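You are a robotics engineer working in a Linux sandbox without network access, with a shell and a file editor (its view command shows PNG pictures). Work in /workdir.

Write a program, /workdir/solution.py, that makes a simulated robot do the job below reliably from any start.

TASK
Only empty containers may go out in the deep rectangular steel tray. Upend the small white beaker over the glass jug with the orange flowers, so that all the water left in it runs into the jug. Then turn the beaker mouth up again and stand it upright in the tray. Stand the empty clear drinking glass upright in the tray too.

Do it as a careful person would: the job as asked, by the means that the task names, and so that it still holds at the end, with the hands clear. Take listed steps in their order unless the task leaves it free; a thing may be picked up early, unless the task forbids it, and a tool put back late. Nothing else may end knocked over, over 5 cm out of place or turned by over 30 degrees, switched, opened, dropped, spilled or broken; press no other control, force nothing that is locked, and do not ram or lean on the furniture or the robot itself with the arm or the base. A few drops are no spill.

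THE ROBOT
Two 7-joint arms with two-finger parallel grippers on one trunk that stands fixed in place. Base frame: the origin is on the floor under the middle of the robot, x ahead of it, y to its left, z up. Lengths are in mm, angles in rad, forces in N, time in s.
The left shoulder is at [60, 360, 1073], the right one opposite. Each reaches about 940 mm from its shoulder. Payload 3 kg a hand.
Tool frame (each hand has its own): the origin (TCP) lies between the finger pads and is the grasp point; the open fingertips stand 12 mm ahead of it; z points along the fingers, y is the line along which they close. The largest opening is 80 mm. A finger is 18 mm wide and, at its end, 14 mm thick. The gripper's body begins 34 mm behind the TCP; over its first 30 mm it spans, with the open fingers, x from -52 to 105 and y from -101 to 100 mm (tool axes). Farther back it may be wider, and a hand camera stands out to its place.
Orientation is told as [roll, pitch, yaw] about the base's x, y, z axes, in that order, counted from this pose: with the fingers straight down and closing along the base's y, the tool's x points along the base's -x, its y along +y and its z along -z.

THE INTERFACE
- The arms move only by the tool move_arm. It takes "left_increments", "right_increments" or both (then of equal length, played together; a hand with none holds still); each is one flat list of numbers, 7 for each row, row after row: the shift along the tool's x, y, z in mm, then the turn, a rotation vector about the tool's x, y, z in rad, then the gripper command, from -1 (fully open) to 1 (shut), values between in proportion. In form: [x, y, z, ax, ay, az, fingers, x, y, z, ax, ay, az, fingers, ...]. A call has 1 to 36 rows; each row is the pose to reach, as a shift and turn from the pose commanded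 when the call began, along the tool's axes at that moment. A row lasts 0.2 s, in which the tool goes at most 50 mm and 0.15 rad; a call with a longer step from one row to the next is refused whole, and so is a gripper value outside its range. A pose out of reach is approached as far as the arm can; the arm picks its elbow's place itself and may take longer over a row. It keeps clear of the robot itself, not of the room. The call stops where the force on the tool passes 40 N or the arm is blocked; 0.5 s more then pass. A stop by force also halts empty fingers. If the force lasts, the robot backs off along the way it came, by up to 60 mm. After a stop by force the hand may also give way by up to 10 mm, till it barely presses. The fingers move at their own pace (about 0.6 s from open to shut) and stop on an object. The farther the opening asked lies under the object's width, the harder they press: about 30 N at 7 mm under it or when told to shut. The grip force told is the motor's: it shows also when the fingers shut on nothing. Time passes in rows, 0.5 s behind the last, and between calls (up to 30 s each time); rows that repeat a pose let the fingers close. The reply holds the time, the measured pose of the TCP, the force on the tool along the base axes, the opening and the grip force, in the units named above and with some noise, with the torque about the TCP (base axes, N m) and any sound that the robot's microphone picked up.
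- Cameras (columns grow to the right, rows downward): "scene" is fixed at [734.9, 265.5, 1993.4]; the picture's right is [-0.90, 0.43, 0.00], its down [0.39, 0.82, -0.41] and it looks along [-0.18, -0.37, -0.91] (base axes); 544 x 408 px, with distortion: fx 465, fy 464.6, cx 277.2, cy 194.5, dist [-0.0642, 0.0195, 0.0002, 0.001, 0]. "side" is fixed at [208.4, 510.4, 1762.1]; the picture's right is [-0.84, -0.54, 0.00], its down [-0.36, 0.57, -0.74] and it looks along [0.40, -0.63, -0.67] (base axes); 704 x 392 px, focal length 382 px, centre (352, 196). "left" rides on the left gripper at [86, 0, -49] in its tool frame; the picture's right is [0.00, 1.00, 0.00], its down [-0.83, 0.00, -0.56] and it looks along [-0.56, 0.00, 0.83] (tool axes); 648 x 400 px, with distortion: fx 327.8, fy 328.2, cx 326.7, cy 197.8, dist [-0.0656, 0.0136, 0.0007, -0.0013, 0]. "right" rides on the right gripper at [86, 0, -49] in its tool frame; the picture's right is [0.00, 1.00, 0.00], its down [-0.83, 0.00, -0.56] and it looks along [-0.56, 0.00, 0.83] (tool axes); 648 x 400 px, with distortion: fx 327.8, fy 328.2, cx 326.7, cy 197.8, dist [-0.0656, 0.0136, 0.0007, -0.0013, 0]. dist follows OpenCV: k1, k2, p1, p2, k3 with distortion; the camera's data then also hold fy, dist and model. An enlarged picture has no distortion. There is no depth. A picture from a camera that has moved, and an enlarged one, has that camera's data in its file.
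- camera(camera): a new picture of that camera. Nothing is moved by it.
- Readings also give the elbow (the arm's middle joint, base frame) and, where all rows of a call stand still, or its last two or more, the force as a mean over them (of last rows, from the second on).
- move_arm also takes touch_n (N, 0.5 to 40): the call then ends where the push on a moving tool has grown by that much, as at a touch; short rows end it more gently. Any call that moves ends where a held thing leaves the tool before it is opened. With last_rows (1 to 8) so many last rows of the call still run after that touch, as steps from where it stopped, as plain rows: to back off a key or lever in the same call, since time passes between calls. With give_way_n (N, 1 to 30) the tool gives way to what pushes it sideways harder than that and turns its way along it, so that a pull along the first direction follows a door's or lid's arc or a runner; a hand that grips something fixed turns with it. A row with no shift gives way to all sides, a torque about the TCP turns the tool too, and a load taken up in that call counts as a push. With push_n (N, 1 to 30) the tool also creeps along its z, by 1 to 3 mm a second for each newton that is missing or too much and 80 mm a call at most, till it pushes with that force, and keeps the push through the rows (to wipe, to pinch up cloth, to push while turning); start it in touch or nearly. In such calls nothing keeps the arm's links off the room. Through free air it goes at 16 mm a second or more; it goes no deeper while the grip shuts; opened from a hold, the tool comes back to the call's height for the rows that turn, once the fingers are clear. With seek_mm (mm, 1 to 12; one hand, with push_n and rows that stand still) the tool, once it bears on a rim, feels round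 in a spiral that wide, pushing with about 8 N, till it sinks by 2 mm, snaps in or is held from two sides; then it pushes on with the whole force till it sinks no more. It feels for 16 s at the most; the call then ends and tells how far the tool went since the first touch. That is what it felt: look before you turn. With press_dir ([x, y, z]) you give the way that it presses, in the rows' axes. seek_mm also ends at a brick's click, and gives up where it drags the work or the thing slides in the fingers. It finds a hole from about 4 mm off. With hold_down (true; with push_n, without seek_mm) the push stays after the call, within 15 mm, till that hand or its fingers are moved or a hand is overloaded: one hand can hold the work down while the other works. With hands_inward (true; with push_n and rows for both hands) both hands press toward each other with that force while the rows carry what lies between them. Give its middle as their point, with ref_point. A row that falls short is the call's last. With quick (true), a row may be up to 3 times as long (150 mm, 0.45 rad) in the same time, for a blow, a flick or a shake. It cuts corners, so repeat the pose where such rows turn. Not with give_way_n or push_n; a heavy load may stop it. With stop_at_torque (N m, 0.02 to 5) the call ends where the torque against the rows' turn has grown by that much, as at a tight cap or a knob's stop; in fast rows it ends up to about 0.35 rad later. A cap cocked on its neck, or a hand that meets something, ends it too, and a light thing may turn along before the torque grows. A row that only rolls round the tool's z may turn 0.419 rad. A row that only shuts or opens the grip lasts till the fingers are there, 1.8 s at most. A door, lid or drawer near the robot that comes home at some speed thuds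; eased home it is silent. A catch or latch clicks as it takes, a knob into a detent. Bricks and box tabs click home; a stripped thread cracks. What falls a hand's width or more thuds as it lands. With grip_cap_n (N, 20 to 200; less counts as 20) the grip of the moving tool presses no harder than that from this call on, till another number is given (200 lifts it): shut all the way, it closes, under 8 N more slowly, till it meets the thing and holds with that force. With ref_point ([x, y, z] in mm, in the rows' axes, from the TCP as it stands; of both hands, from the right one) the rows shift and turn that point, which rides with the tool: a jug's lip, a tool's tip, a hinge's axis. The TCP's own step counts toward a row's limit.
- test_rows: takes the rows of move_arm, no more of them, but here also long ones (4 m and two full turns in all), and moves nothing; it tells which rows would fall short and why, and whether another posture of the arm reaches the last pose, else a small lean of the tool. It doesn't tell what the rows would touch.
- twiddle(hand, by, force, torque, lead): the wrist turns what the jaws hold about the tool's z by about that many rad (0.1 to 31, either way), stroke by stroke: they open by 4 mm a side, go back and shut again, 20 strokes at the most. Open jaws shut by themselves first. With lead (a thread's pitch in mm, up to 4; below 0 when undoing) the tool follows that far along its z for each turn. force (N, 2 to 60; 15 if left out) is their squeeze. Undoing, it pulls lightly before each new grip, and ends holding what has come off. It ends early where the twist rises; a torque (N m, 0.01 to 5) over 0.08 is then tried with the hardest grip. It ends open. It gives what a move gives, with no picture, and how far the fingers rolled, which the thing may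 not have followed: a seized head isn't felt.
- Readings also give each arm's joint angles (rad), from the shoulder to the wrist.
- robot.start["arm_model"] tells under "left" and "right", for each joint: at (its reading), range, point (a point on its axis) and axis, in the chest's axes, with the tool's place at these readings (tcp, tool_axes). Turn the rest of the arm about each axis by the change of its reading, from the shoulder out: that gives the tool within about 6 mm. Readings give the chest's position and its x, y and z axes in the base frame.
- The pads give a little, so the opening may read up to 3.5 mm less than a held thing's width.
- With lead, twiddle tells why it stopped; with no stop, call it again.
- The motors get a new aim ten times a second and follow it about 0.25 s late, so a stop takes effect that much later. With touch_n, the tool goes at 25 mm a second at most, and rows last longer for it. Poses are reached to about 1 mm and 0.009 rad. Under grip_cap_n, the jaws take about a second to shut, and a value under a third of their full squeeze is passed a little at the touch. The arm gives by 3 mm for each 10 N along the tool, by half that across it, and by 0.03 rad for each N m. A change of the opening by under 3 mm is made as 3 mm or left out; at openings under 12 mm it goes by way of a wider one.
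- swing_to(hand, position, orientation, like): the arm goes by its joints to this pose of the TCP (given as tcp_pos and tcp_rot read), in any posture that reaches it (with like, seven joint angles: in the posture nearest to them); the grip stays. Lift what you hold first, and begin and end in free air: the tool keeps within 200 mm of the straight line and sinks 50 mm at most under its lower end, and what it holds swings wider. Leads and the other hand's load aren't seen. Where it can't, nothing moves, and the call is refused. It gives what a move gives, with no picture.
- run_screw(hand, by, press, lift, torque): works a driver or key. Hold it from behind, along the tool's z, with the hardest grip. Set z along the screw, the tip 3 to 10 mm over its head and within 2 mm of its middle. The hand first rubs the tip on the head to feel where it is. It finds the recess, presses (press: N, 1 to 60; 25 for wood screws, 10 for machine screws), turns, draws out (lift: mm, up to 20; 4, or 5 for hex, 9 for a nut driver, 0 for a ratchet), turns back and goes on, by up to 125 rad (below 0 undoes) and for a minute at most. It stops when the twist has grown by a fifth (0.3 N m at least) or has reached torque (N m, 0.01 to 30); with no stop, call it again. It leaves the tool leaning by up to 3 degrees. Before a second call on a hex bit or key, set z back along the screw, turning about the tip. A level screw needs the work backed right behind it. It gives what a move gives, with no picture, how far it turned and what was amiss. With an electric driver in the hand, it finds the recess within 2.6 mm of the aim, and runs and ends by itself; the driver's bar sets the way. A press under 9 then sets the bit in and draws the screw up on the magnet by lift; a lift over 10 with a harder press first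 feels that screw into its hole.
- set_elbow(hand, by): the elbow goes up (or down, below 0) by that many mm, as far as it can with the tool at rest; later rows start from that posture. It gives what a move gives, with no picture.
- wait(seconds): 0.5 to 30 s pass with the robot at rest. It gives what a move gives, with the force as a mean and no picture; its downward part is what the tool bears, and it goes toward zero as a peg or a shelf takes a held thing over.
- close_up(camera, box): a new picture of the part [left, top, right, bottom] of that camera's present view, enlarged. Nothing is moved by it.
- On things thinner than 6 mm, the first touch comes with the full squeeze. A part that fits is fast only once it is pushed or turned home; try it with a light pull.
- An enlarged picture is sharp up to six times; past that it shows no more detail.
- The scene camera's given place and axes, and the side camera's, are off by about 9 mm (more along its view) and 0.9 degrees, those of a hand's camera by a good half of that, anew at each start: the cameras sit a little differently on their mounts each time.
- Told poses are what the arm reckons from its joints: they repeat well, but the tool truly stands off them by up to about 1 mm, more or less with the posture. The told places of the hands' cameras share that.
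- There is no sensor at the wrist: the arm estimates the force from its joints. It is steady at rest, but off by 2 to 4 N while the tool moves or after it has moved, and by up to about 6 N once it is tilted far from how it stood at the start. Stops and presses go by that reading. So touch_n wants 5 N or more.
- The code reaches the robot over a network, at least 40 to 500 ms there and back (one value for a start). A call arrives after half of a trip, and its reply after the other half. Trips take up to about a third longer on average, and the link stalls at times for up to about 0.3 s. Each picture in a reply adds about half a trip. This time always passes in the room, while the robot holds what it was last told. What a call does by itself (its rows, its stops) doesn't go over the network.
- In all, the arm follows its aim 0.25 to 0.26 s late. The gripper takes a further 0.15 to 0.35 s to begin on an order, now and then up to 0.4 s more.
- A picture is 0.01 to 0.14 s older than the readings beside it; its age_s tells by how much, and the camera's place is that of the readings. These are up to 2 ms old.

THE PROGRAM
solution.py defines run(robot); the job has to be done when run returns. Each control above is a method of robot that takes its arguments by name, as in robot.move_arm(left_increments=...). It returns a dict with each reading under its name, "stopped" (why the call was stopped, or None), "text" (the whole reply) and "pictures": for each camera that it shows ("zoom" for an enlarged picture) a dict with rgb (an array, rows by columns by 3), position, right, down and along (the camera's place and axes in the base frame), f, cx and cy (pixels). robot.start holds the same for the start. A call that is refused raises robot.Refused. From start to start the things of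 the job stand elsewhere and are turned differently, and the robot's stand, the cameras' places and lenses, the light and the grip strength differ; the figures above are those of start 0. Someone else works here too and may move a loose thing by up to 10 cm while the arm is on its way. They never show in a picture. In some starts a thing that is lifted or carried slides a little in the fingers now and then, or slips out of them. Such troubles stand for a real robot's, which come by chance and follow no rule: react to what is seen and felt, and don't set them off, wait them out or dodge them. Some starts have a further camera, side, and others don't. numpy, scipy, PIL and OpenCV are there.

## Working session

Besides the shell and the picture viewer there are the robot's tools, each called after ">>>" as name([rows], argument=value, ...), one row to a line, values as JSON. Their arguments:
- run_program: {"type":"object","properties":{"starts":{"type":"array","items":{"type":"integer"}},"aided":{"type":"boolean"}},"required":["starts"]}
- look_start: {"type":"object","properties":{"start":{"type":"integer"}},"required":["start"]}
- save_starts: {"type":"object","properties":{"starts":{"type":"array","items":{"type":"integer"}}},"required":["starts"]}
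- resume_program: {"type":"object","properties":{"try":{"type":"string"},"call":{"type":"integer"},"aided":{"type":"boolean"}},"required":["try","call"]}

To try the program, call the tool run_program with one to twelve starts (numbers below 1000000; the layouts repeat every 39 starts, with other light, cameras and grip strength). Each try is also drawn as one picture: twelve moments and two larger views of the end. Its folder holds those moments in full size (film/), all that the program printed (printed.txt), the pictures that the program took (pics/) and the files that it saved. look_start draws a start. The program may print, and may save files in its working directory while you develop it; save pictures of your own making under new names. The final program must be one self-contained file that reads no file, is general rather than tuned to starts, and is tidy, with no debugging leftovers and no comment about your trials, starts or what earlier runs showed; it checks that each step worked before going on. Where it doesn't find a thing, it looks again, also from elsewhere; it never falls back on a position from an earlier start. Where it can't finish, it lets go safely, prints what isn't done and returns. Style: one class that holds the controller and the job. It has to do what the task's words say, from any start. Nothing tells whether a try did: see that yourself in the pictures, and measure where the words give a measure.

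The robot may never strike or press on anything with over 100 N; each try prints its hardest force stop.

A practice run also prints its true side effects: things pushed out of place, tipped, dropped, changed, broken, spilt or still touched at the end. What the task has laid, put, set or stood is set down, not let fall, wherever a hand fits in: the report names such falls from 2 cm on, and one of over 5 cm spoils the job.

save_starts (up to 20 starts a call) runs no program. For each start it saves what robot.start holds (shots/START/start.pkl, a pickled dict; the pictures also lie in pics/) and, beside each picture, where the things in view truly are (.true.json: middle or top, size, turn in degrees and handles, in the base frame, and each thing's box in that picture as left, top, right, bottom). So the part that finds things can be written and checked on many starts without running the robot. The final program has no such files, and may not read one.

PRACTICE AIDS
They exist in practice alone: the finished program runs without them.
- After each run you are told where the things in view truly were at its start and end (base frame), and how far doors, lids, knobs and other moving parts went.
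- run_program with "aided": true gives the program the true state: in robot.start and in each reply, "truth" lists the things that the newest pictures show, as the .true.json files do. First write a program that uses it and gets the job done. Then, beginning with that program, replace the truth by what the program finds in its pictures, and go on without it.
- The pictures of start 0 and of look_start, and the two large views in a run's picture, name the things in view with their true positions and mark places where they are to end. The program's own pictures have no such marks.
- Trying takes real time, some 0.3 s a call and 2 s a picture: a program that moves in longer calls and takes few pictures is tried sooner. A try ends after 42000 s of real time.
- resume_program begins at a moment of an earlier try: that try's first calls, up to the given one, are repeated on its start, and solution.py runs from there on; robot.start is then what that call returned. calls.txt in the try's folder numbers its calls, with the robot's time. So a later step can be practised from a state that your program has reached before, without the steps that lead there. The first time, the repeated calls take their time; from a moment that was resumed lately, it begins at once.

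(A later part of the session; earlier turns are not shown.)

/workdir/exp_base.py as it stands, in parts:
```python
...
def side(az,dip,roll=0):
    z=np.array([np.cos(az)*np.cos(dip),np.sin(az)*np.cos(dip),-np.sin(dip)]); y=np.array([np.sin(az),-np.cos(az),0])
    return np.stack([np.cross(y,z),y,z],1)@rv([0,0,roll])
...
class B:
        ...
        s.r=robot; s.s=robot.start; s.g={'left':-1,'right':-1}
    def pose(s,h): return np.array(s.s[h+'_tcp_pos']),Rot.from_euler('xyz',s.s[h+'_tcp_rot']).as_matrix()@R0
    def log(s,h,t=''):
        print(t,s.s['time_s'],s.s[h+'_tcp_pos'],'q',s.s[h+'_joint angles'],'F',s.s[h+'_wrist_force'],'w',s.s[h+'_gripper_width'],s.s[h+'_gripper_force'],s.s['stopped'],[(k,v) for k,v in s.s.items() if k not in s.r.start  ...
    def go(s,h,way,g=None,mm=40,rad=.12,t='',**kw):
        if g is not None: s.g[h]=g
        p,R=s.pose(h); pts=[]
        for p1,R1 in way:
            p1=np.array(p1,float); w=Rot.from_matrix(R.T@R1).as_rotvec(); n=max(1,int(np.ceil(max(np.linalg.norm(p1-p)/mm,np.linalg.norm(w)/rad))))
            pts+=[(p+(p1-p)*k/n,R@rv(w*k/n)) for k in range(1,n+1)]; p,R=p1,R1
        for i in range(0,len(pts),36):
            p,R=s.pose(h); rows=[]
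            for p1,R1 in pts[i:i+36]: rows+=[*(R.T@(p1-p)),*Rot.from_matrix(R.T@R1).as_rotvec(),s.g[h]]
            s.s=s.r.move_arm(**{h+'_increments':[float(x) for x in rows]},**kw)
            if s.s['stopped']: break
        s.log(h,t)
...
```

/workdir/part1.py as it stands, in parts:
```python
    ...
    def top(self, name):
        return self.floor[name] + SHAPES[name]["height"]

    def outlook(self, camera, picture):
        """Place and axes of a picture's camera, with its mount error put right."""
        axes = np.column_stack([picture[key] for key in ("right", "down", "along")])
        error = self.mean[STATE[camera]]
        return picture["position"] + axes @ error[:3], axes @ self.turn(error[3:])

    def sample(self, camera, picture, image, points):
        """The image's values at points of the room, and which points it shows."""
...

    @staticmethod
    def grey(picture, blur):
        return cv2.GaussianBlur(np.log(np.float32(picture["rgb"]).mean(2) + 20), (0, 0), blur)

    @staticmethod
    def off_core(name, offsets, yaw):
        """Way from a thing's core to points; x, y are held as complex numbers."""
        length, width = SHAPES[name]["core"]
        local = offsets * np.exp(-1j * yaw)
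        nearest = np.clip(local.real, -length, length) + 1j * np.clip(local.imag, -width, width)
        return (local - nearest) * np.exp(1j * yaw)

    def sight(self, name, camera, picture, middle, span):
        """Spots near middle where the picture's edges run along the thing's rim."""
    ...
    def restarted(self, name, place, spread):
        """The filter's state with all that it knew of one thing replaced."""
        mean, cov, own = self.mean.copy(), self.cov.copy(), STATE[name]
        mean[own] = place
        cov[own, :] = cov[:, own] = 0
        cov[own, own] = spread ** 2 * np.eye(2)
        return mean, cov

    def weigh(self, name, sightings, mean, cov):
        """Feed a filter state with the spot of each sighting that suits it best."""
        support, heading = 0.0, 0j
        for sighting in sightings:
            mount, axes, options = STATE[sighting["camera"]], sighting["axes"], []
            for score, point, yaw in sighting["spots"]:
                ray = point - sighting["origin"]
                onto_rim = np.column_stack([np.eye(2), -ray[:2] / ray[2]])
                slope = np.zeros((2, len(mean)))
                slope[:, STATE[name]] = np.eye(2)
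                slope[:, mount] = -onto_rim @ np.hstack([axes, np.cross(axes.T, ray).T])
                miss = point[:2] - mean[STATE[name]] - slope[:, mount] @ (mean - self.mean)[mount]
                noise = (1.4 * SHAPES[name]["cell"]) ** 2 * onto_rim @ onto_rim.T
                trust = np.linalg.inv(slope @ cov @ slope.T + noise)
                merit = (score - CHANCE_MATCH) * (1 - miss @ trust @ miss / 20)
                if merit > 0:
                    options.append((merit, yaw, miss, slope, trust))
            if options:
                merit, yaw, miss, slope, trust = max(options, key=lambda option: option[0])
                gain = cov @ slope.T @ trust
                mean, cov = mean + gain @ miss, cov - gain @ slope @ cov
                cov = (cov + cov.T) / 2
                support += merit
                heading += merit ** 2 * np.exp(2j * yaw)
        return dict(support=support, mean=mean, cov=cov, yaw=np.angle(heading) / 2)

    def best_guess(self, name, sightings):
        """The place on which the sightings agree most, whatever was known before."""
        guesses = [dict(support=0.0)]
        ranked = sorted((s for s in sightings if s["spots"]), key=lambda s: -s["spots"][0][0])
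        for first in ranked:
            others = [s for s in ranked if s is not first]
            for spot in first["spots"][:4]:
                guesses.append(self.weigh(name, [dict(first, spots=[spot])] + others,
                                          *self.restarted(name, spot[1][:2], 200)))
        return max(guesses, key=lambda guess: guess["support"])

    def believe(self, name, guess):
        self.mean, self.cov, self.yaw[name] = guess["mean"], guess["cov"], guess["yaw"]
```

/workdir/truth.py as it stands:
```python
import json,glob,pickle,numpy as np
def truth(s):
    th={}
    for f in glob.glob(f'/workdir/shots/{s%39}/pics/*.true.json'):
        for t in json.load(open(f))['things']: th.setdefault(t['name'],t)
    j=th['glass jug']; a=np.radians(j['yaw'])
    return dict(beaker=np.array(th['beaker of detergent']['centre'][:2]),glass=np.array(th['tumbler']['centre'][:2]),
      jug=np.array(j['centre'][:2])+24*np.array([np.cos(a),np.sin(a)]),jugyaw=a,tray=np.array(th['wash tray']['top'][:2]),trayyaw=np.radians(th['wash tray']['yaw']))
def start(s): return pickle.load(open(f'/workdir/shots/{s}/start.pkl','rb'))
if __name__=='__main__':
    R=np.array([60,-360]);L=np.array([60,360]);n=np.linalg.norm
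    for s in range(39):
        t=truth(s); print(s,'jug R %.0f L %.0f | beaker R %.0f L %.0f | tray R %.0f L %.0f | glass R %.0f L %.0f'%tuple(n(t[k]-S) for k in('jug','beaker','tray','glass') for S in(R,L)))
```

```bash
cd /workdir && cat > part0.py <<'E'
"""Empty the beaker into the jug, then stand the beaker and the glass in the tray.

The things are found by their rims. One Kalman filter joins the sightings of
all cameras and learns how each camera sits on its mount; stereo from the hand
cameras maps the rest of the bench. The beaker is upended in a grip from the
side, stood down, and taken again from above, since only that grip fits into
the tray. The glass is as wide as the open jaws and is taken by its wall.

Lengths are in mm, angles in rad. A pose is (x, y, z, yaw, dip, roll): the
fingers point along yaw and by dip below the level, and roll is the turn about
them, 0 with the hand's camera underneath.
"""
from itertools import product

import cv2
import numpy as np
from numpy.linalg import norm
from scipy import ndimage
from scipy.spatial import cKDTree
from scipy.spatial.transform import Rotation

HANDS = ("right", "left")
INWARD = {"right": 1, "left": -1}
CAMERAS = HANDS + ("scene", "side")

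BENCH = 940.0
TRAY_FLOOR = BENCH + 4
WORK_MIDDLE, WORK_SPAN = (640, 0), (420, 620)

# A thing's outline runs round a core rectangle, which is a point for round
# things. Counted from the core, "rim" is the distance of the visible rim and
# "wall" the range that is solid. "cell" is the grid on which it is sought.
SHAPES = {
    "tray": dict(height=75, core=(96.5, 61.7), rim=19.0, wall=(8, 23), cell=2.0),
    "beaker": dict(height=75, core=(0, 0), rim=27.8, wall=(0, 29), cell=0.8),
    "glass": dict(height=92, core=(0, 0), rim=38.5, wall=(0, 40), cell=0.8),
    "jug": dict(height=166, core=(0, 0), rim=50.7, wall=(0, 62), cell=0.9),
}

# The filter's state: shift and turn of each camera, then x, y of each thing.
STATE = {name: slice(6 * i, 6 * i + 6) for i, name in enumerate(CAMERAS)}
STATE.update({name: slice(24 + 2 * i, 26 + 2 * i) for i, name in enumerate(SHAPES)})
MOUNT_SPREAD = np.array([6.0, 6.0, 12.0, 0.011, 0.011, 0.011])
CHANCE_MATCH = 0.2      # share of a rim that any texture seems to show
SEEN = 0.38             # support by which a thing counts as seen

# Grips from above: the TCP's offsets from the thing's axis along the jaws,
# the openings to come and to leave with, and the widths that mean a hold.
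OPEN = 80.0
TOP_GRIPS = {
    "beaker": dict(offsets=(0.0,), come=OPEN, leave=72.0, hold=(48.0, 60.0)),
    "glass": dict(offsets=(37.0, -37.0), come=40.0, leave=24.0, hold=(1.2, 12.0)),
}
TOP_DEPTH = 23          # of the TCP under the rim
SLOTS = {"beaker": 52, "glass": 44}     # from the tray's middle, along it

SIDE_HEIGHT, SIDE_DIP = 52, 0.25        # the grip from the side
POUR_HEIGHT = BENCH + SHAPES["jug"]["height"] + 124     # lets the hand roll over the jug
THROW = 6               # how far the water flies on beyond the lip

# The hand without its fingers, as x, y, z ranges in the tool frame.
HAND_BOXES = (((-52, 32), (-102, 102), (-105, -34)),
              ((32, 106), (-25, 25), (-85, -34)),
              ((-50, 50), (-50, 50), (-260, -105)))
LINK_RADIUS = 60
REST_JOINTS = np.array([0.1, -0.7, 0.0, 1.7, 0.0, 2.1, 0.0])
STRAIGHT_ELBOW = 0.62   # the elbow's angle at full reach
DOWN = np.pi / 2


class Job:
    """The controller and the job. A step that doesn't work raises RuntimeError."""

    def __init__(self, robot):
        self.robot = robot
        self.reading = robot.start
        self.cameras = [name for name in CAMERAS if name in robot.start["pictures"]]
        self.opening = dict.fromkeys(HANDS, OPEN)
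        self.pose = {hand: np.array([*self.reading[hand + "_tcp_pos"],
                                     self.reading[hand + "_tcp_rot"][2], DOWN, 0.0])
                     for hand in HANDS}
        self.rest = {hand: self.mirrored(hand, (300, -330, 1430, 0.2, DOWN, 0))
                     for hand in HANDS}

        self.mean = np.zeros(32)
        self.cov = np.diag(np.r_[np.kron([0.58, 0.58, 1, 1], MOUNT_SPREAD), np.zeros(8)] ** 2)
        self.yaw = {}                               # of each thing that is found
        self.floor = dict.fromkeys(SHAPES, BENCH)   # what each thing stands on
        self.clutter = None                         # all else on the bench
        self.front = np.inf                         # the bench reaches at least this near
        self.held = None                            # hand, thing, and pose it was taken at
        self.poured = False

    # ---------------------------------------------------------------- geometry

    @staticmethod
    def turn(vector):
        return Rotation.from_rotvec(vector).as_matrix()

    @staticmethod
    def heading(yaw):
        return np.array([np.cos(yaw), np.sin(yaw)])

    @staticmethod
    def axes(pose):
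        return Rotation.from_euler("ZYZ", [pose[3], DOWN + pose[4], pose[5]]).as_matrix()

    @staticmethod
    def mirrored(hand, pose):
        """A pose of the right hand, for either hand."""
        return np.array(pose, float) * ([1, INWARD[hand]] * 3)

    @staticmethod
    def at_height(pose, height):
        return np.r_[pose[:2], height, pose[3:]]

    def shifted(self, pose, offset):
        """The pose moved along its own tool axes."""
        return np.r_[pose[:3] + self.axes(pose) @ offset, pose[3:]]

    @staticmethod
    def steps(path, shift, twist):
        """The poses after a path's first, at most shift and twist apart."""
        poses = []
        for start, end in zip(path, path[1:]):
            change = end - start
            count = max(1, norm(change[:3]) / shift, abs(change[3:]).sum() / twist)
            poses.extend(np.linspace(start, end, int(np.ceil(count)) + 1)[1:])
        return poses

    def from_shoulder(self, hand, point):
        """Distance and bearing of a point, in plan."""
        x, y = np.subtract(point[:2], self.robot.start["arm_model"][hand]["point"][0][:2])
        return np.hypot(x, y), np.arctan2(y, x)
E
cat > part2.py <<'E'

    def picture(self, camera):
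        return self.robot.camera(camera=camera)["pictures"][camera]

    def close_ups(self, name, cameras, middle, span):
        """Sightings from new enlarged pictures, by each camera that has the place in view."""
        for camera in cameras:
            point, lens = np.r_[middle, self.top(name)], self.robot.start["pictures"][camera]
            if camera in HANDS:
                now, axes_now = self.measured(camera, self.reading)
                then, axes_then = self.measured(camera, self.robot.start)
                point = then + axes_then @ axes_now.T @ (point - now)
            origin, axes = self.outlook(camera, lens)
            x, y, depth = (point - origin) @ axes
            scale, size = lens["f"] / max(depth, 1), np.shape(lens["rgb"])[1::-1]
            pixel = np.array([lens["cx"] + scale * x, lens["cy"] + scale * y])
            if (pixel > 0).all() and (pixel < size).all():
                half = scale * (span + SHAPES[name]["rim"] + SHAPES[name]["core"][0])
                box = np.clip([pixel - half, pixel + half], 0, size).astype(int)
                reply = self.robot.close_up(camera=camera, box=box.ravel().tolist())
                yield self.sight(name, camera, reply["pictures"]["zoom"], middle, (span, span))

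    def survey(self, elsewhere=False):
        """Look over the whole bench, find the four things and map what else stands there."""
        views, triples = [], {}
        change = np.array([50, 30, -70, 0.15, 0, 0]) * elsewhere
        for hand in HANDS:
            self.park(hand)
        for hand in HANDS:
            rest = self.mirrored(hand, self.rest[hand])
            tour = [self.mirrored(hand, pose + change) for pose in (
                rest + [0, 70, 0, 0, 0, 0], rest, rest + [70, 0, 0, 0, 0, 0],
                (500, -250, 1420, 0.3, 1.1, -DOWN), (690, -150, 1420, 0.3, 0.75, -np.pi))]
            for pose in tour:
                self.move(hand, [pose])
                views.append((hand, self.picture(hand)))
            triples[hand] = [picture for _, picture in views[-5:-2]]
            self.move(hand, [tour[-2], self.rest[hand]])
        views += [(camera, self.picture(camera)) for camera in self.cameras[2:]]
        for name in SHAPES:
            self.identify(name, views)
            length, width = SHAPES[name]["core"]
            depth = abs(self.heading(self.yaw[name])) @ [length, width] + SHAPES[name]["rim"]
            self.front = min(self.front, self.place(name)[0] - depth)
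        self.map_clutter(np.vstack([self.stereo(hand, *triples[hand]) for hand in HANDS]))

    def identify(self, name, views):
        """Find a thing anywhere on the bench; look closely at whatever comes near it."""
        wide = [self.sight(name, *view, WORK_MIDDLE, WORK_SPAN) for view in views]
        rivals, checked = self.guesses(name, wide), []
        for rival in rivals[:4]:
            if rival["support"] > 0.55 * rivals[0]["support"]:
                near = [self.sight(name, *view, rival["place"], (30, 30)) for view in views]
                near += self.close_ups(name, self.cameras, rival["place"], 45)
                checked.append(self.weigh(name, near, rival["mean"], rival["cov"]) | {"of": rival})
        best = max(checked, key=lambda guess: guess["support"], default=None)
        if best is None or best["support"] < 3 * SEEN:
            raise RuntimeError(f"the {name} is not seen standing on the bench")
        self.believe(name, best["of"])

    def stereo(self, hand, beside, middle, ahead):
        """Points of the room at which three pictures of one hand agree."""
        details = [(picture, self.grey(picture, 1) - self.grey(picture, 3))
                   for picture in (middle, beside, ahead)]
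        origin, axes = self.outlook(hand, middle)
        v, u = np.indices(details[0][1].shape)
        rays = np.dstack([u - middle["cx"], v - middle["cy"], np.full(u.shape, middle["f"])]) @ axes.T
        rays /= -rays[..., 2:]
        own, _ = self.sample(hand, *details[0], origin + 500 * rays)
        best, drops = np.zeros_like(own), np.zeros_like(own)
        for drop in 1 / np.linspace(1 / origin[2], 1 / (origin[2] - BENCH - 240), 80):
            match = 1.0
            for detail in details[1:]:
                other, shown = self.sample(hand, *detail, origin + drop * rays)
                power = cv2.blur(own * own + other * other, (11, 11)) + 2e-4
                match = np.minimum(match, 2 * shown * cv2.blur(own * other, (11, 11)) / power)
            drops[match > best] = drop
            best = np.maximum(best, match)
        return (origin + drops[..., None] * rays)[best > 0.75]

    def map_clutter(self, points):
        """Keep the dense points that belong to none of the four things, as solid columns."""
        edges = [np.arange(self.front - 30, 1200, 8), np.arange(-900, 900, 8),
                 np.arange(BENCH + 14, BENCH + 240, 8)]
        count = np.histogramdd(points, edges)[0]
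        cells = np.stack(np.meshgrid(*(edge[:-1] + 4 for edge in edges), indexing="ij"), -1)
        solid = (count > 0) & (27 * ndimage.uniform_filter(count, 3) > 40)
        for name in SHAPES:
            solid[solid] = self.gap(name, cells[solid], filled=True) > 28
        solid = np.logical_or.accumulate(solid[..., ::-1], axis=2)[..., ::-1]
        self.clutter = cKDTree(cells[solid])

    def confirm(self, name, hand=None, spread=2.5):
        """Check that a thing stands where it is thought to, first with that hand's camera."""
        cov, own = self.cov.copy(), STATE[name]
        cov[own, own] += spread ** 2 * np.eye(2)
        cameras = sorted(self.cameras, key=lambda camera: (camera != hand, camera in HANDS))
        sightings = []
        for sighting in self.close_ups(name, cameras, self.place(name), 60):
            sightings.append(sighting)
            here = self.weigh(name, sightings, self.mean, cov)
            rivals = [0.75 * guess["support"] for guess in self.guesses(name, sightings)
                      if norm(guess["place"] - here["place"]) > 4]
            if here["support"] > max([SEEN] + rivals):
                self.believe(name, here)
                return
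        raise RuntimeError(f"the {name} is not seen where it was expected")

    def find(self, name):
        """Look round a thing's last place till it is seen standing still; else seek it anew."""
        for _ in range(6):
            last = self.place(name)
            sightings = list(self.close_ups(name, self.cameras, last, 125))
            here = self.weigh(name, sightings, self.mean, self.cov)
            guesses = self.guesses(name, sightings)
            if not guesses or guesses[0]["support"] < SEEN:
                break
            if here["support"] > max(SEEN, 0.7 * guesses[0]["support"]):
                self.believe(name, here)
                return
            self.believe(name, guesses[0])
        self.survey(elsewhere=True)

    # ---------------------------------------------------------------- planning

    def arm(self, hand, joints):
        """Points of the seven joints and the TCP; axes of the joints and of the tool."""
        model = self.robot.start["arm_model"][hand]
        points = np.vstack([model["point"], model["tcp"]]) + self.robot.start["chest position"]
        axes = np.vstack([model["axis"], model["tool_axes"]])
        turns = self.turn(axes[:7] * (joints - model["at"])[:, None])
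        for i in reversed(range(7)):
            points[i + 1:] = points[i] + (points[i + 1:] - points[i]) @ turns[i].T
            axes[i + 1:] = axes[i + 1:] @ turns[i].T
        return points, axes

    def solve(self, hand, pose, joints):
        """Joint angles near the given ones, elbow up, that reach a pose; else None."""
        low, high = (np.array(self.robot.start["arm_model"][hand]["range"]) + [0.06, -0.06]).T
        low[3] = STRAIGHT_ELBOW
        wanted = self.axes(pose)
        for _ in range(25):
            points, axes = self.arm(hand, joints)
            miss = np.r_[(pose[:3] - points[7]) / 300,
                         Rotation.from_matrix(wanted @ axes[7:]).as_rotvec()]
            if norm(miss) < 0.003:
                return joints
            slope = np.vstack([np.cross(axes[:7], points[7] - points[:7]).T / 300, axes[:7].T])
            slope[:, 2] = 0
            change = slope.T @ np.linalg.solve(slope @ slope.T + 5e-4 * np.eye(6), miss)
            joints = np.clip(joints + change / max(1, abs(change).max() / 0.4), low, high)
        return None

    def gap(self, name, points, filled=False):
        """Distance of each point from one of the four things."""
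        inner, outer = SHAPES[name]["wall"]
        out = abs(self.off_core(name, (points[:, :2] - self.place(name)) @ [1, 1j], self.yaw[name]))
        aside = out - np.clip(out, 0 if filled else inner, outer)
        return np.hypot(aside, np.maximum(0, points[:, 2] - self.top(name)))

    def room(self, points, handled):
        """Least distance from the points to what stands on the bench, but for one thing."""
        gaps = [self.gap(name, points) for name in SHAPES if name != handled]
        return np.min(gaps + [self.clutter.query(points, distance_upper_bound=100)[0]])

    def hand_room(self, pose, opening, handled):
        """The room round the fingers, and that round the rest of the hand."""
        fingers = np.array([(x, way * (opening / 2 + y), z) for way, x in product((1, -1), (10, -10))
                            for y, z in ((0, 12), (15, 12), (22, -10), (28, -22))])
        return [self.room(pose[:3] + part @ self.axes(pose).T, handled)
                for part in (fingers, self.hull)]

    def path_room(self, hand, path, opening, handled):
        """The least room of hand and arm on a path from rest; below 0 if out of reach."""
        joints, least = REST_JOINTS, np.inf
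        for pose in self.steps([self.rest[hand], *path], 60, 0.35):
            joints = self.solve(hand, pose, joints)
            if joints is None:
                return -1.0
            points, axes = self.arm(hand, joints)
            links = np.vstack([np.linspace(points[3], points[5], 6), points[6],
                               points[5] + 65 * axes[5], points[5] - 65 * axes[5]])
            arm_room = min(self.room(links, handled), links[:, 2].min() - BENCH) - LINK_RADIUS
            least = min(least, arm_room, *self.hand_room(pose, opening, handled))
        return least

    def in_reach(self, hand, path):
        """Whether the robot itself finds that it can follow a path from here."""
        coarse = 1.0
        while len(poses := self.steps([self.pose[hand], *path], 200 * coarse, 0.7 * coarse)) > 36:
            coarse *= 1.2
        rows = self.rows(hand, poses).ravel().tolist()
        return "fall short" not in self.robot.test_rows(**{hand + "_increments": rows})["text"]

    def top_grip(self, hand, name, place, floor, offset, opening, height):
        """The roomiest pose from above for a thing standing at place, with its merit."""
        options = []
        for slant in np.linspace(-1.8, 1.8, 19):
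            yaw = self.from_shoulder(hand, place)[1] + slant
            level = floor + SHAPES[name]["height"] - TOP_DEPTH
            pose = self.shifted(np.r_[place, level, yaw, DOWN, 0], (0, offset, 0))
            rooms = np.minimum(self.hand_room(pose, opening, name), 22)
            strain = max(0, self.from_shoulder(hand, pose)[0] - 640)
            if rooms.min() > 3:
                options.append((rooms.sum() - 3 * abs(slant) - 0.08 * strain, pose))
        for merit, pose in sorted(options, key=lambda option: -option[0]):
            if self.path_room(hand, [self.at_height(pose, height), pose], opening, name) > 3:
                return merit, pose
        return None

    def plan_transfer(self, name, target, floor):
        """Hand, poses to take and to put at, and height to carry a thing at; or None."""
        shape, grip, place = SHAPES[name], TOP_GRIPS[name], self.place(name)
        outline = shape["rim"] * self.heading(np.arange(0, 2 * np.pi, 0.4)).T
        track = (np.linspace(place, target, 30)[:, None] + outline).reshape(-1, 2)
        for height in BENCH + np.array([195, 165, 280]):
            foot = np.full(len(track), height + TOP_DEPTH - shape["height"])
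            if self.room(np.c_[track, foot], name) < 15:
                continue
            options = []
            for hand, offset in product(HANDS, grip["offsets"]):
                take = self.top_grip(hand, name, place, self.floor[name], offset, grip["come"], height)
                put = take and self.top_grip(hand, name, target, floor, offset, grip["leave"], height)
                if put:
                    merit = take[0] + put[0] - 0.01 * self.from_shoulder(hand, place)[0]
                    options.append((merit, hand, take[1], put[1]))
            for _, hand, take, put in sorted(options, key=lambda option: -option[0]):
                over, across = self.at_height(take, height), self.at_height(put, height)
                path = [over, take, over, across, put]
                if self.path_room(hand, path, grip["leave"], name) > 3 and self.in_reach(hand, path):
                    return hand, take, put, height
        return None

    def side_approach(self, place, yaw):
        """Poses from high up into the side grip on a beaker standing at place."""
        roll = np.pi * np.sign(yaw[1])
        grip = self.shifted(np.r_[place, BENCH + SIDE_HEIGHT - 1, sum(yaw), SIDE_DIP, roll], (0, 0, -4))
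        before = self.shifted(grip, (0, 0, -60))
        high = self.at_height(before, POUR_HEIGHT + 20) * [1, 1, 1, 1, 1, 0.75]
        return [high, self.at_height(before, grip[2] + 95), before, grip]

    def tipping(self, hand, slant, short, lip):
        """Poses that upend the beaker, its lip staying over the jug.

        The hand stands at slant to its arm, which keeps the wrist bent, and
        tips the beaker to that side. It aims short of the jug's middle by
        short; lip is the height of the rim over the grip.
        """
        bearing, way = self.from_shoulder(hand, self.place("jug"))[1], np.sign(slant)
        aim = self.place("jug") - short * self.heading(bearing)
        aside = self.heading(bearing + slant + way * np.pi / 2)
        poses = []
        for tilt in np.linspace(0, np.pi, 9):
            out = (lip + THROW) * np.sin(tilt) + SHAPES["beaker"]["rim"] * max(0, np.cos(tilt))
            dip = np.interp(tilt, [1.9, np.pi], [SIDE_DIP, -0.1])
            poses.append(np.r_[aim - out * aside, POUR_HEIGHT, bearing + slant, dip,
                               way * (np.pi - tilt)])
        return poses

    def level_carry(self, hand, start, end):
        """Poses at pouring height on which the hand's slant to its arm changes evenly."""
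        poses = np.linspace(self.at_height(start, POUR_HEIGHT), self.at_height(end, POUR_HEIGHT), 6)
        bearings = np.array([self.from_shoulder(hand, pose)[1] for pose in poses])
        poses[:, 3] += bearings - np.linspace(bearings[0], bearings[-1], len(poses))
        return list(poses)

    def plan_tippings(self):
        """For each hand and side that can pour: hand, slant, and how far it aims short."""
        lip, found = SHAPES["beaker"]["height"] - SIDE_HEIGHT, []
        for hand, way in product(HANDS, (1, -1)):
            for short, slant in product((0, 6, 12, 18), (0.4, 0.3, 0.55, 0.75)):
                poses = self.tipping(hand, way * slant, short, lip)
                if self.path_room(hand, poses[::-1], OPEN, "beaker") > 8:
                    found.append((hand, way * slant, short))
                    break
        return [tip for tip in found if tip[2] <= max(6, min(other[2] for other in found))]

    def plan_pour(self, place, tippings):
        """Hand, approach, slant and short aim for pouring a beaker at place; or None."""
        lip, options = SHAPES["beaker"]["height"] - SIDE_HEIGHT, []
        for (hand, slant, short), angle in product(tippings, np.arange(0.25, 1.4, 0.1)):
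            yaw = self.from_shoulder(hand, place)[1], np.copysign(angle, slant)
            approach = self.side_approach(place, yaw)
            room = min(min(self.hand_room(pose, OPEN, "beaker")) for pose in approach[2:])
            if room > 12:
                options.append((min(room, 35) - 15 * abs(angle - 0.5) - short,
                                hand, approach, slant, short))
        for _, hand, approach, slant, short in sorted(options, key=lambda option: -option[0]):
            tipping = self.tipping(hand, slant, short, lip)
            path = approach + self.level_carry(hand, approach[-1], tipping[0]) + tipping[1:]
            if self.path_room(hand, path, OPEN, "beaker") > 8 and self.in_reach(hand, path):
                return hand, approach, slant, short
        return None

    def free_places(self, name, near):
        """Places at the front of the bench with room round them, the nearest first."""
        across = [self.place(other)[1] for other in SHAPES]
        places = np.array(list(product(self.front + np.array([55, 95, 135]),
                                       np.arange(min(across) - 150, max(across) + 150, 35))))
        free = [place for place in places if self.room(np.array([[*place, BENCH]]), name) > 70]
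        return sorted(free, key=lambda place: norm(place - near))
E
cat > part3.py <<'E'

    # ------------------------------------------------------------------ moving

    @staticmethod
    def measured(hand, reading):
        turn = Rotation.from_euler("xyz", reading[hand + "_tcp_rot"]).as_matrix()
        return np.array(reading[hand + "_tcp_pos"]), turn * [-1, 1, -1]

    def width(self, hand):
        return self.reading[hand + "_gripper_width"]

    def rows(self, hand, poses):
        """Rows of move_arm for poses, from where the hand stands."""
        position, axes = self.measured(hand, self.reading)
        return np.array([[*(pose[:3] - position) @ axes,
                          *Rotation.from_matrix(axes.T @ self.axes(pose)).as_rotvec(),
                          1 - 2 * self.opening[hand] / OPEN] for pose in poses])

    def move(self, hand, path, shift=36, twist=0.13, **options):
        """Follow a path to its end. With touch_n, tell whether a touch ended it early."""
        poses = self.steps([self.pose[hand], *path], shift, twist)
        for first in range(0, len(poses), 34):
            part = poses[first:first + 34]
            rows = self.rows(hand, part)
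            if norm(rows[0, 3:6]) > 0.14:
                rows = np.vstack([np.linspace([0] * 6 + [rows[0, 6]], rows[0], 4)[1:3], rows])
            self.reading = self.robot.move_arm(
                **{hand + "_increments": rows.ravel().tolist()}, **options)
            misses = norm(self.rows(hand, part) * [1, 1, 1, 150, 150, 150, 0], axis=1)
            stopped = self.reading["stopped"]
            if stopped or misses[-1] > 14:
                self.pose[hand] = np.r_[self.reading[hand + "_tcp_pos"], part[misses.argmin()][3:]]
                self.check_hold()
                if stopped and "touch_n" in options:
                    return True
                raise RuntimeError(f"the {hand} arm stopped: {stopped or 'short of its aim'}")
            self.pose[hand] = part[-1]
            self.check_hold()
        return False

    def grip(self, hand, opening):
        self.opening[hand] = opening
        row = [0.0] * 6 + [1 - 2 * opening / OPEN]
        self.reading = self.robot.move_arm(**{hand + "_increments": row * 2})

    def check_hold(self):
        if self.held:
            hand, name, _ = self.held
            narrow, wide = TOP_GRIPS[name]["hold"]
            if not narrow < self.width(hand) < wide:
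                self.held = None
                raise RuntimeError(f"the {name} is not in the fingers")

    def take(self, hand, name, approach):
        """Follow an approach whose last pose is the grip, looking at the thing on the way."""
        planned = self.place(name)
        *stations, entry, grip = approach
        change = np.zeros(6)
        for station in stations:
            self.move(hand, [station + change], shift=25)
            self.confirm(name, hand)
            change[:2] = self.place(name) - planned
        self.move(hand, [entry + change], shift=20)
        if self.move(hand, [grip + change], shift=5, touch_n=10):
            raise RuntimeError(f"the hand met something on its way to the {name}")
        self.grip(hand, 0)
        self.held = hand, name, grip + change
        self.check_hold()

    def set_down(self, hand, pose, opening):
        """Lower what the hand holds till it stands, wherever it sits in the fingers, and let go."""
        self.move(hand, [self.at_height(pose, pose[2] + 25)], shift=20)
        last = np.inf
        while self.move(hand, [self.at_height(pose, pose[2] - 8)], shift=2, touch_n=6):
            height = self.pose[hand][2]
            if height < pose[2] + 3 or last - height < 3:
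                break
            last = height
        self.held = None
        self.grip(hand, opening)

    def park(self, hand):
        """Go straight up clear of the things, then to rest."""
        pose = self.pose[hand]
        if abs(pose[4] - DOWN) < 0.1:
            clear = self.at_height(pose, max(pose[2], BENCH + 165))
        else:
            clear = self.at_height(pose, max(pose[2], POUR_HEIGHT))
        if norm(pose - self.rest[hand]) > 0:
            self.move(hand, [clear, self.rest[hand]])

    def make_safe(self):
        """Stand what is held back where it was taken, and take both hands away."""
        if self.held:
            hand, name, taken = self.held
            pose = self.pose[hand]
            if taken[4] == DOWN:
                height = max(pose[2], BENCH + 165)
                path = [self.at_height(pose, height), self.at_height(taken, height)]
            else:
                path = self.level_carry(hand, np.r_[pose[:4], taken[4:]], taken)
            if norm(pose[:2] - taken[:2]) > 10:
                self.move(hand, path, shift=28)
            self.set_down(hand, taken, TOP_GRIPS[name]["come"])
        for hand in HANDS:
            self.park(hand)
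            if self.opening[hand] != OPEN:
                self.grip(hand, OPEN)

    # ----------------------------------------------------------------- the job

    def transfer(self, name, target, floor, plan):
        """Take a thing from above and stand it at target."""
        hand, take, put, height = plan
        self.opening[hand] = TOP_GRIPS[name]["come"]
        self.move(hand, [self.at_height(take, height)])
        self.take(hand, name, [self.shifted(take, (-20, 0, -TOP_DEPTH - 48)),
                               self.shifted(take, (0, 0, -TOP_DEPTH - 22)), take])
        self.move(hand, [self.at_height(self.pose[hand], height)], shift=20)
        self.move(hand, [self.at_height(put, height)], shift=28)
        if floor == TRAY_FLOOR:
            self.confirm("tray")
        self.set_down(hand, put, TOP_GRIPS[name]["leave"])
        self.floor[name] = floor
        self.mean, self.cov = self.restarted(name, target, 5)
        self.move(hand, [self.at_height(self.pose[hand], height)], shift=20)
        self.confirm(name, hand)
        self.opening[hand] = OPEN
        self.park(hand)

    def prepare_pour(self):
        """Plan the pour; stand the beaker elsewhere first if no hand can pour it from its place."""
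        self.find("jug")
        self.find("beaker")
        tippings = self.plan_tippings()
        if plan := self.plan_pour(self.place("beaker"), tippings):
            return plan
        for place in self.free_places("beaker", self.place("beaker")):
            if self.plan_pour(place, tippings) and (plan := self.plan_transfer("beaker", place, BENCH)):
                self.transfer("beaker", place, BENCH, plan)
                if plan := self.plan_pour(self.place("beaker"), tippings):
                    return plan
        raise RuntimeError("no hand can bring the beaker over the jug")

    def pour(self):
        """Upend the beaker over the jug, turn it back and stand it down."""
        if self.poured:
            return
        hand, approach, slant, short = self.prepare_pour()
        self.move(hand, approach[:1])
        self.take(hand, "beaker", [approach[1], approach[2], approach[2], approach[3]])
        grip, first_width = self.pose[hand], self.width(hand)
        lip = SHAPES["beaker"]["height"] - SIDE_HEIGHT
        carry = self.level_carry(hand, grip, self.tipping(hand, slant, short, lip)[0])
        self.move(hand, carry, shift=28)
        self.confirm("jug")

        lip -= np.clip((self.width(hand) - first_width) / BEAKER_TAPER, -15, 15)
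        tipping = self.tipping(hand, slant, short, lip)
        self.move(hand, tipping[:2], twist=0.1)
        self.move(hand, tipping[2:6], twist=0.05)
        self.move(hand, tipping[6:] + 6 * tipping[-1:], twist=0.1)
        self.poured = True

        self.move(hand, tipping[-2::-1] + carry[::-1])
        self.set_down(hand, grip, OPEN)
        before = self.shifted(self.pose[hand], (0, 0, -60))
        self.move(hand, [before, self.at_height(before, approach[1][2])], shift=20)
        self.confirm("beaker", hand, spread=5)
        self.move(hand, [approach[0], self.rest[hand]])

    def slots(self, name):
        """Places in the tray for a thing, the better first."""
        middle, along = self.place("tray"), self.heading(self.yaw["tray"])
        if name == "glass":
            taken = np.sign((self.place("beaker") - middle) @ along)
            return [middle - taken * SLOTS["glass"] * along]

        def stretch(end):
            return max(self.from_shoulder("right", middle + end * SLOTS["beaker"] * along)[0],
                       self.from_shoulder("left", middle - end * SLOTS["glass"] * along)[0] - 30)
        return [middle + end * SLOTS["beaker"] * along for end in sorted((1, -1), key=stretch)]

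    def in_tray(self, name):
        offset = (self.place(name) - self.place("tray")) @ [1, 1j]
        return abs(self.off_core("tray", offset, self.yaw["tray"])) < 1

    def stow(self, name):
        """Stand a thing in the tray, and see it standing there with the hands away."""
        self.find("tray")
        self.find(name)
        if self.in_tray(name):
            return
        for slot in self.slots(name):
            if plan := self.plan_transfer(name, slot, TRAY_FLOOR):
                self.transfer(name, slot, TRAY_FLOOR, plan)
                return
        raise RuntimeError(f"no hand can bring the {name} into the tray")

    def attempt(self, step):
        """Do a step; after a trouble, let go safely and begin it anew."""
        for count in range(6):
            try:
                self.make_safe()
                if count == 5:
                    break
                if self.clutter is None:
                    self.survey(elsewhere=count % 2 == 1)
                step()
                return True
            except (RuntimeError, self.robot.Refused) as trouble:
                print(f"Trouble: {trouble}.")
        return False

    def run(self):
        steps = {"emptying the beaker into the jug": self.pour,
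                 "standing the beaker in the tray": lambda: self.stow("beaker"),
                 "standing the glass in the tray": lambda: self.stow("glass")}
        for done, step in enumerate(steps.values()):
            if not self.attempt(step):
                print("Not done: " + "; ".join(list(steps)[done:]) + ".")
                return
        print("Done: the beaker is emptied and stands in the tray with the glass.")


def run(robot):
    Job(robot).run()
E
python - <<'E'
s=open('/workdir/part1.py').read()
a=s.index('    def best_guess'); b=s.index('    def believe')
s=s[:a]+'''    def guesses(self, name, sightings):
        """Distinct places on which sightings agree, the best first, whatever was known before."""
        ranked = sorted((s for s in sightings if s["spots"]), key=lambda s: -s["spots"][0][0])
        tried, distinct = [], []
        for first in ranked:
            others = [s for s in ranked if s is not first]
            for spot in first["spots"][:5]:
                tried.append(self.weigh(name, [dict(first, spots=[spot])] + others,
                                        *self.restarted(name, spot[1][:2], 200)))
        for guess in sorted(tried, key=lambda guess: -guess["support"]):
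            if all(norm(guess["place"] - other["place"]) > 20 for other in distinct):
                distinct.append(guess)
        return distinct

'''+s[b:]
s=s.replace('''return dict(support=support, mean=mean, cov=cov, yaw=np.angle(heading) / 2)''','''return dict(support=support, mean=mean, cov=cov, place=mean[STATE[name]],
                    yaw=np.angle(heading) / 2)''').replace('[:12]','[:20]')
open('/workdir/part1.py','w').write(s)
s=open('/workdir/part0.py').read()
s=s.replace('''THROW = 6 ''','''BEAKER_TAPER = 0.14     # growth of its width with height, which tells a slide
THROW = 6 ''')
s=s.replace('''                     for hand in HANDS}

        self.mean''','''                     for hand in HANDS}
        self.hull = np.vstack([self.surface(box) for box in HAND_BOXES])

        self.mean''')
s=s.replace('''    def from_shoulder(''','''    @staticmethod
    def surface(box):
        """Points all over the faces of a box."""
        points = np.array(list(product(*(np.linspace(low, high, (high - low) // 18 + 2)
                                         for low, high in box))))
        return points[(points[..., None] == box).any((1, 2))]

    def from_shoulder(''')
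open('/workdir/part0.py','w').write(s)
E
cat > t3.py <<'E'
import sys,time,glob,json
exec(''.join(open(f'part{i}.py').read() for i in range(4)))
from truth import truth,start
np.set_printoptions(precision=2,suppress=True,linewidth=200)
class Fake:
    Refused=KeyError
    def __init__(s,n): s.start=start(n)
    def test_rows(s,**k): return {'text':'ok'}
def setup(n,move=None):
    j=Job(Fake(n)); t=truth(n)
    for k in SHAPES: j.mean[STATE[k]]=t[k]; j.yaw[k]=t['trayyaw'] if k=='tray' else 0
    for k in SHAPES: j.front=min(j.front,t[k][0]-abs(j.heading(j.yaw[k]))@SHAPES[k]['core']-SHAPES[k]['rim'])
    j.clutter=cKDTree(np.array([[2000,0,0.]])); j.pose=dict(j.rest); j.find=lambda n:0; j.log=[]
    def tr(name,target,floor,plan):
        h,a,b,z=plan; j.log.append('%s %s z%d sl %.1f>%.1f r%d>%d rm %s %s%s'%(name[0],h[0],z,a[3]-j.from_shoulder(h,a)[1],b[3]-j.from_shoulder(h,b)[1],j.from_shoulder(h,a)[0],j.from_shoulder(h,b)[0],int(min(j.hand_room(a,TOP_GRIPS[name]['come'],name))),int(min(j.hand_room(b,TOP_GRIPS[name]['leave'],name))),'' if floor>BENCH else ' STAGE'+str(target.round())))
        j.mean[STATE[name]]=target; j.floor[name]=floor
    j.transfer=tr
    return j
def play(j):
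    try:
        h,ap,sl,sh=j.prepare_pour(); j.log.append('POUR %s d%.2f sl%.2f short%d'%(h[0],ap[-1][3]-j.from_shoulder(h,ap[-1])[1],sl,sh))
        j.stow('beaker'); j.stow('glass')
    except RuntimeError as e: j.log.append('FAIL '+str(e))
if __name__=='__main__':
  for n in range(39):
    j=setup(n); t0=time.time(); play(j); print(n,*j.log,'%.0fs'%(time.time()-t0),sep=' | ',flush=True)
E
python t3.py
```

```text
0 | POUR r d0.45 sl0.40 short0 | b r z1135 sl 0.0>-0.4 r512>636 rm 43 8 | g l z1135 sl 0.1>0.1 r721>567 rm 25 7 | 1s
1 | POUR r d0.45 sl0.40 short0 | b r z1135 sl 0.0>0.0 r495>709 rm 86 8 | g l z1135 sl -0.1>-0.1 r530>703 rm 121 8 | 1s
2 | POUR r d0.45 sl0.40 short0 | b r z1135 sl 0.0>0.4 r491>661 rm 159 8 | g l z1135 sl 0.1>-0.1 r630>619 rm 34 8 | 1s
3 | b r z1135 sl 0.0>0.0 r577>541 rm 82 97 STAGE[ 597. -287.] | POUR r d0.45 sl0.30 short6 | b r z1135 sl 0.0>-0.2 r541>634 rm 97 8 | g l z1135 sl 0.1>-0.1 r502>700 rm 46 8 | 3s
4 | b r z1135 sl 0.0>0.0 r537>506 rm 27 70 STAGE[ 555. -254.] | POUR l d-0.25 sl-0.40 short0 | b r z1135 sl 0.0>1.0 r506>700 rm 70 8 | g l z1135 sl -0.1>0.1 r532>678 rm 79 8 | 2s
5 | POUR r d0.45 sl0.40 short0 | b r z1135 sl 0.0>0.2 r504>644 rm 130 8 | g l z1135 sl -0.1>-0.1 r520>652 rm 183 8 | 1s
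6 | POUR r d0.55 sl0.40 short0 | b r z1135 sl 1.0>-0.2 r449>513 rm 13 8 | g l z1135 sl 0.1>0.5 r393>639 rm 81 8 | 0s
7 | POUR r d1.26 sl0.40 short0 | b r z1135 sl 1.6>0.8 r428>450 rm 17 8 | g l z1135 sl -0.1>-0.1 r475>660 rm 267 8 | 1s
8 | POUR r d0.45 sl0.40 short0 | b r z1135 sl 0.6>0.0 r481>603 rm 35 8 | g l z1135 sl -0.1>-0.1 r533>604 rm 176 8 | 1s
9 | POUR r d0.45 sl0.40 short0 | b r z1135 sl 0.0>-0.2 r475>664 rm 108 8 | g l z1135 sl -0.1>-0.1 r471>618 rm 112 8 | 1s
10 | POUR r d0.45 sl0.30 short12 | b r z1135 sl 0.0>0.6 r545>725 rm 25 8 | g l z1135 sl 0.1>-0.6 r554>753 rm 73 8 | 1s
11 | POUR r d0.45 sl0.40 short0 | b r z1135 sl 0.0>0.0 r605>652 rm 132 7 | g l z1135 sl -0.1>-0.1 r504>622 rm 229 8 | 1s
12 | POUR r d0.45 sl0.40 short0 | b r z1135 sl 0.0>0.0 r576>679 rm 195 8 | g l z1135 sl -0.1>-0.1 r579>665 rm 102 8 | 1s
13 | POUR r d0.76 sl0.40 short0 | b r z1135 sl 1.4>0.4 r520>600 rm 23 8 | g l z1135 sl -0.1>0.1 r457>631 rm 122 8 | 1s
14 | POUR r d-0.96 sl-0.75 short0 | b r z1135 sl 0.0>0.0 r352>578 rm 11 8 | g l z1135 sl -0.1>-0.1 r415>624 rm 61 8 | 1s
15 | POUR r d0.45 sl0.40 short0 | b r z1135 sl 0.0>0.2 r502>621 rm 96 8 | g l z1135 sl 0.1>0.1 r424>620 rm 31 8 | 1s
16 | POUR r d1.06 sl0.40 short0 | b r z1135 sl 0.0>0.2 r320>512 rm 71 8 | g l z1135 sl -0.1>-0.5 r422>519 rm 28 8 | 1s
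17 | POUR r d0.96 sl0.30 short0 | b r z1135 sl 1.4>0.2 r570>571 rm 15 8 | g l z1135 sl 0.1>-0.1 r468>533 rm 69 8 | 1s
18 | POUR r d0.45 sl0.40 short0 | b r z1135 sl 0.0>0.2 r501>571 rm 164 8 | g l z1135 sl 0.1>-0.3 r501>650 rm 109 8 | 2s
19 | b r z1135 sl 0.0>0.0 r632>558 rm 53 112 STAGE[ 610. -259.] | POUR l d-0.25 sl-0.30 short12 | b r z1135 sl 0.0>-0.4 r558>715 rm 112 8 | g l z1135 sl 0.1>-0.4 r496>739 rm 38 8 | 2s
20 | POUR l d0.45 sl0.75 short0 | b r z1135 sl 0.0>0.0 r309>482 rm 89 8 | g l z1135 sl 0.1>0.1 r455>588 rm 28 8 | 1s
21 | POUR r d0.55 sl0.40 short0 | b r z1135 sl 0.0>-0.4 r443>595 rm 67 8 | g l z1135 sl 0.1>-0.3 r469>655 rm 77 8 | 1s
22 | POUR l d-0.25 sl-0.40 short0 | b r z1135 sl 0.0>0.8 r389>579 rm 179 8 | g l z1135 sl -0.1>-0.1 r398>489 rm 115 8 | 2s
23 | POUR r d0.95 sl0.40 short0 | b r z1135 sl -0.2>0.4 r716>616 rm 14 8 | g l z1135 sl 0.1>0.1 r563>503 rm 26 8 | 1s
24 | POUR r d0.66 sl0.40 short0 | b r z1135 sl 1.2>0.6 r434>526 rm 27 8 | g l z1135 sl 0.1>0.1 r549>582 rm 48 8 | 1s
25 | POUR r d0.45 sl0.40 short0 | b r z1135 sl 0.0>-0.2 r500>635 rm 171 8 | g l z1135 sl 0.1>-0.5 r466>433 rm 42 8 | 2s
26 | POUR r d0.45 sl0.40 short0 | b r z1135 sl 0.0>-1.0 r543>679 rm 161 8 | g l z1135 sl -0.1>-0.1 r591>616 rm 90 8 | 1s
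27 | POUR r d1.16 sl0.40 short0 | b r z1135 sl 1.0>0.4 r293>393 rm 24 8 | g l z1135 sl -0.1>-0.1 r335>556 rm 259 8 | 1s
28 | b l z1135 sl 0.8>0.0 r750>524 rm 25 17 STAGE[561. 516.] | POUR l d-1.06 sl-0.40 short0 | b l z1135 sl 0.0>-0.4 r524>558 rm 17 8 | g l z1135 sl 0.1>0.1 r447>503 rm 48 8 | 2s
29 | POUR r d0.45 sl0.40 short0 | b r z1135 sl 0.0>0.2 r588>557 rm 216 8 | g l z1135 sl 0.1>0.1 r453>630 rm 59 8 | 1s
30 | POUR r d0.45 sl0.40 short0 | b r z1135 sl 0.0>0.8 r633>627 rm 124 8 | g l z1135 sl 0.1>0.1 r548>657 rm 193 8 | 2s
31 | POUR r d0.55 sl0.40 short0 | b r z1135 sl 1.0>-0.4 r441>504 rm 33 8 | g l z1135 sl 0.1>-0.1 r440>656 rm 155 8 | 1s
32 | b r z1135 sl 1.4>0.0 r608>538 rm 22 111 STAGE[ 588. -253.] | POUR l d-0.25 sl-0.40 short0 | b r z1135 sl 0.0>0.8 r538>695 rm 111 8 | g l z1135 sl 0.1>0.1 r472>578 rm 31 8 | 3s
33 | POUR r d0.45 sl0.40 short0 | b r z1135 sl 0.0>0.0 r457>613 rm 28 7 | g l z1135 sl -0.1>-0.1 r482>639 rm 60 8 | 1s
34 | POUR r d0.45 sl0.40 short0 | b r z1135 sl 0.6>-0.2 r505>588 rm 33 8 | g l z1135 sl 0.1>-0.5 r394>484 rm 28 8 | 1s
35 | POUR r d0.86 sl0.40 short0 | b r z1135 sl 1.4>0.6 r461>535 rm 21 8 | g l z1135 sl 0.1>0.1 r523>642 rm 98 8 | 2s
36 | POUR r d1.16 sl0.40 short0 | b r z1135 sl 1.2>0.0 r310>450 rm 15 8 | g l z1135 sl -0.1>-0.1 r324>557 rm 118 8 | 1s
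37 | POUR l d0.55 sl0.75 short0 | b l z1135 sl 0.0>0.2 r581>506 rm 35 8 | g l z1135 sl -0.1>-0.1 r461>585 rm 105 8 | 2s
38 | POUR r d0.35 sl0.30 short6 | b r z1135 sl -0.4>0.6 r566>719 rm 30 8 | g l z1135 sl 0.1>-0.1 r541>698 rm 137 8 | 2s
```

```bash
cd /workdir && cat > t4.py <<'E'
from t3 import *
def trace(j,hand,path):
    q=REST_JOINTS
    for p in j.steps([j.rest[hand],*path],60,.35):
        q1=j.solve(hand,p,q)
        print(p,q1)
        if q1 is None: break
        q=q1
if __name__=='__main__':
  for n in (3,4,10,19,22,28,32,37,38): print(n,setup(n).plan_tippings())
  j=setup(3); pl=j.place('beaker'); ap=j.side_approach(pl,(j.from_shoulder('right',pl)[1],.45)); tp=j.tipping('right',.3,6,23)
  trace(j,'right',ap+j.level_carry('right',ap[-1],tp[0])+tp[1:])
E
python t4.py
```

```text
3 [('right', 0.3, 6), ('left', -0.4, 0)]
4 [('left', -0.4, 0)]
10 [('right', 0.3, 12)]
19 [('left', -0.3, 12)]
22 [('left', -0.4, 0)]
28 [('left', -0.4, 0)]
32 [('left', -0.4, 0)]
37 [('left', 0.75, 0), ('left', -0.4, 0)]
38 [('right', 0.3, 6), ('left', -0.3, 6)]
[ 323.38 -328.48 1415.      0.23    1.46    0.2 ] [ 0.11 -0.73  0.    1.83  0.01  1.93  0.08]
[ 346.77 -326.95 1400.      0.27    1.35    0.39] [ 0.08 -0.78  0.    1.94  0.04  1.76  0.22]
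[ 370.15 -325.43 1385.      0.3     1.24    0.59] [ 0.06 -0.81  0.    2.05  0.08  1.58  0.36]
[ 393.54 -323.9  1370.      0.33    1.13    0.79] [ 0.04 -0.84  0.    2.16  0.13  1.4   0.5 ]
[ 416.92 -322.38 1355.      0.36    1.02    0.98] [ 0.02 -0.86  0.    2.26  0.19  1.22  0.62]
[ 440.31 -320.86 1340.      0.4     0.91    1.18] [ 0.01 -0.86  0.    2.35  0.27  1.04  0.73]
[ 463.69 -319.33 1325.      0.43    0.8     1.37] [ 0.01 -0.84  0.    2.43  0.38  0.87  0.81]
[ 487.08 -317.81 1310.      0.46    0.69    1.57] [ 0.02 -0.8   0.    2.49  0.54  0.7   0.85]
[ 510.46 -316.28 1295.      0.5     0.58    1.77] [ 0.04 -0.74  0.    2.52  0.76  0.56  0.83]
[ 533.85 -314.76 1280.      0.53    0.47    1.96] [ 0.07 -0.67  0.    2.51  1.06  0.47  0.73]
[ 557.23 -313.24 1265.      0.56    0.36    2.16] [ 0.06 -0.58  0.    2.47  1.41  0.47  0.58]
[ 580.61 -311.71 1250.      0.59    0.25    2.36] [ 0.03 -0.49  0.    2.43  1.7   0.55  0.48]
[ 580.61 -311.71 1195.66    0.59    0.25    2.62] [ 0.02 -0.43  0.    2.49  1.86  0.58  0.54]
[ 580.61 -311.71 1141.33    0.59    0.25    2.88] [-0.   -0.36  0.    2.54  2.01  0.64  0.62]
[ 580.61 -311.71 1086.99    0.59    0.25    3.14] [-0.02 -0.27  0.    2.57  2.13  0.72  0.71]
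[ 580.61 -311.71 1046.91    0.59    0.25    3.14] [-0.04 -0.18  0.    2.59  2.2   0.79  0.59]
[ 580.61 -311.71 1006.83    0.59    0.25    3.14] [-0.05 -0.09  0.    2.6   2.26  0.86  0.49]
[ 628.79 -279.17  991.99    0.59    0.25    3.14] [0.03 0.07 0.   2.44 2.35 0.82 0.45]
[ 628.79 -279.17 1051.49    0.59    0.25    3.14] [ 0.05 -0.06  0.    2.43  2.27  0.72  0.58]
[ 628.79 -279.17 1110.99    0.59    0.25    3.14] [ 0.07 -0.16  0.    2.4   2.16  0.62  0.74]
[ 628.79 -279.17 1170.5     0.59    0.25    3.14] [ 0.09 -0.24  0.    2.35  2.02  0.54  0.92]
[ 628.79 -279.17 1230.      0.59    0.25    3.14] [ 0.11 -0.31  0.    2.3   1.84  0.49  1.14]
[ 651.31 -241.39 1230.      0.64    0.25    3.14] [ 0.18 -0.22  0.    2.21  1.86  0.47  1.13]
[ 673.83 -203.61 1230.      0.68    0.25    3.14] [ 0.23 -0.13  0.    2.11  1.86  0.45  1.13]
[ 696.35 -165.83 1230.      0.71    0.25    3.14] [ 0.29 -0.03  0.    2.01  1.86  0.43  1.14]
[ 718.88 -128.05 1230.      0.74    0.25    3.14] [0.34 0.07 0.   1.89 1.84 0.41 1.17]
[ 741.4   -90.27 1230.      0.77    0.25    3.14] [0.38 0.17 0.   1.76 1.81 0.38 1.21]
[ 763.92  -52.49 1230.      0.79    0.25    3.14] [0.42 0.28 0.   1.63 1.75 0.36 1.28]
[ 786.44  -14.71 1230.      0.81    0.25    3.14] [0.46 0.4  0.   1.47 1.67 0.34 1.38]
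[ 808.96   23.07 1230.      0.83    0.25    3.14] [0.49 0.53 0.   1.29 1.55 0.32 1.51]
[ 831.49   60.85 1230.      0.84    0.25    3.14] [0.52 0.69 0.   1.08 1.36 0.31 1.71]
[ 854.01   98.64 1230.      0.85    0.25    3.14] None
```

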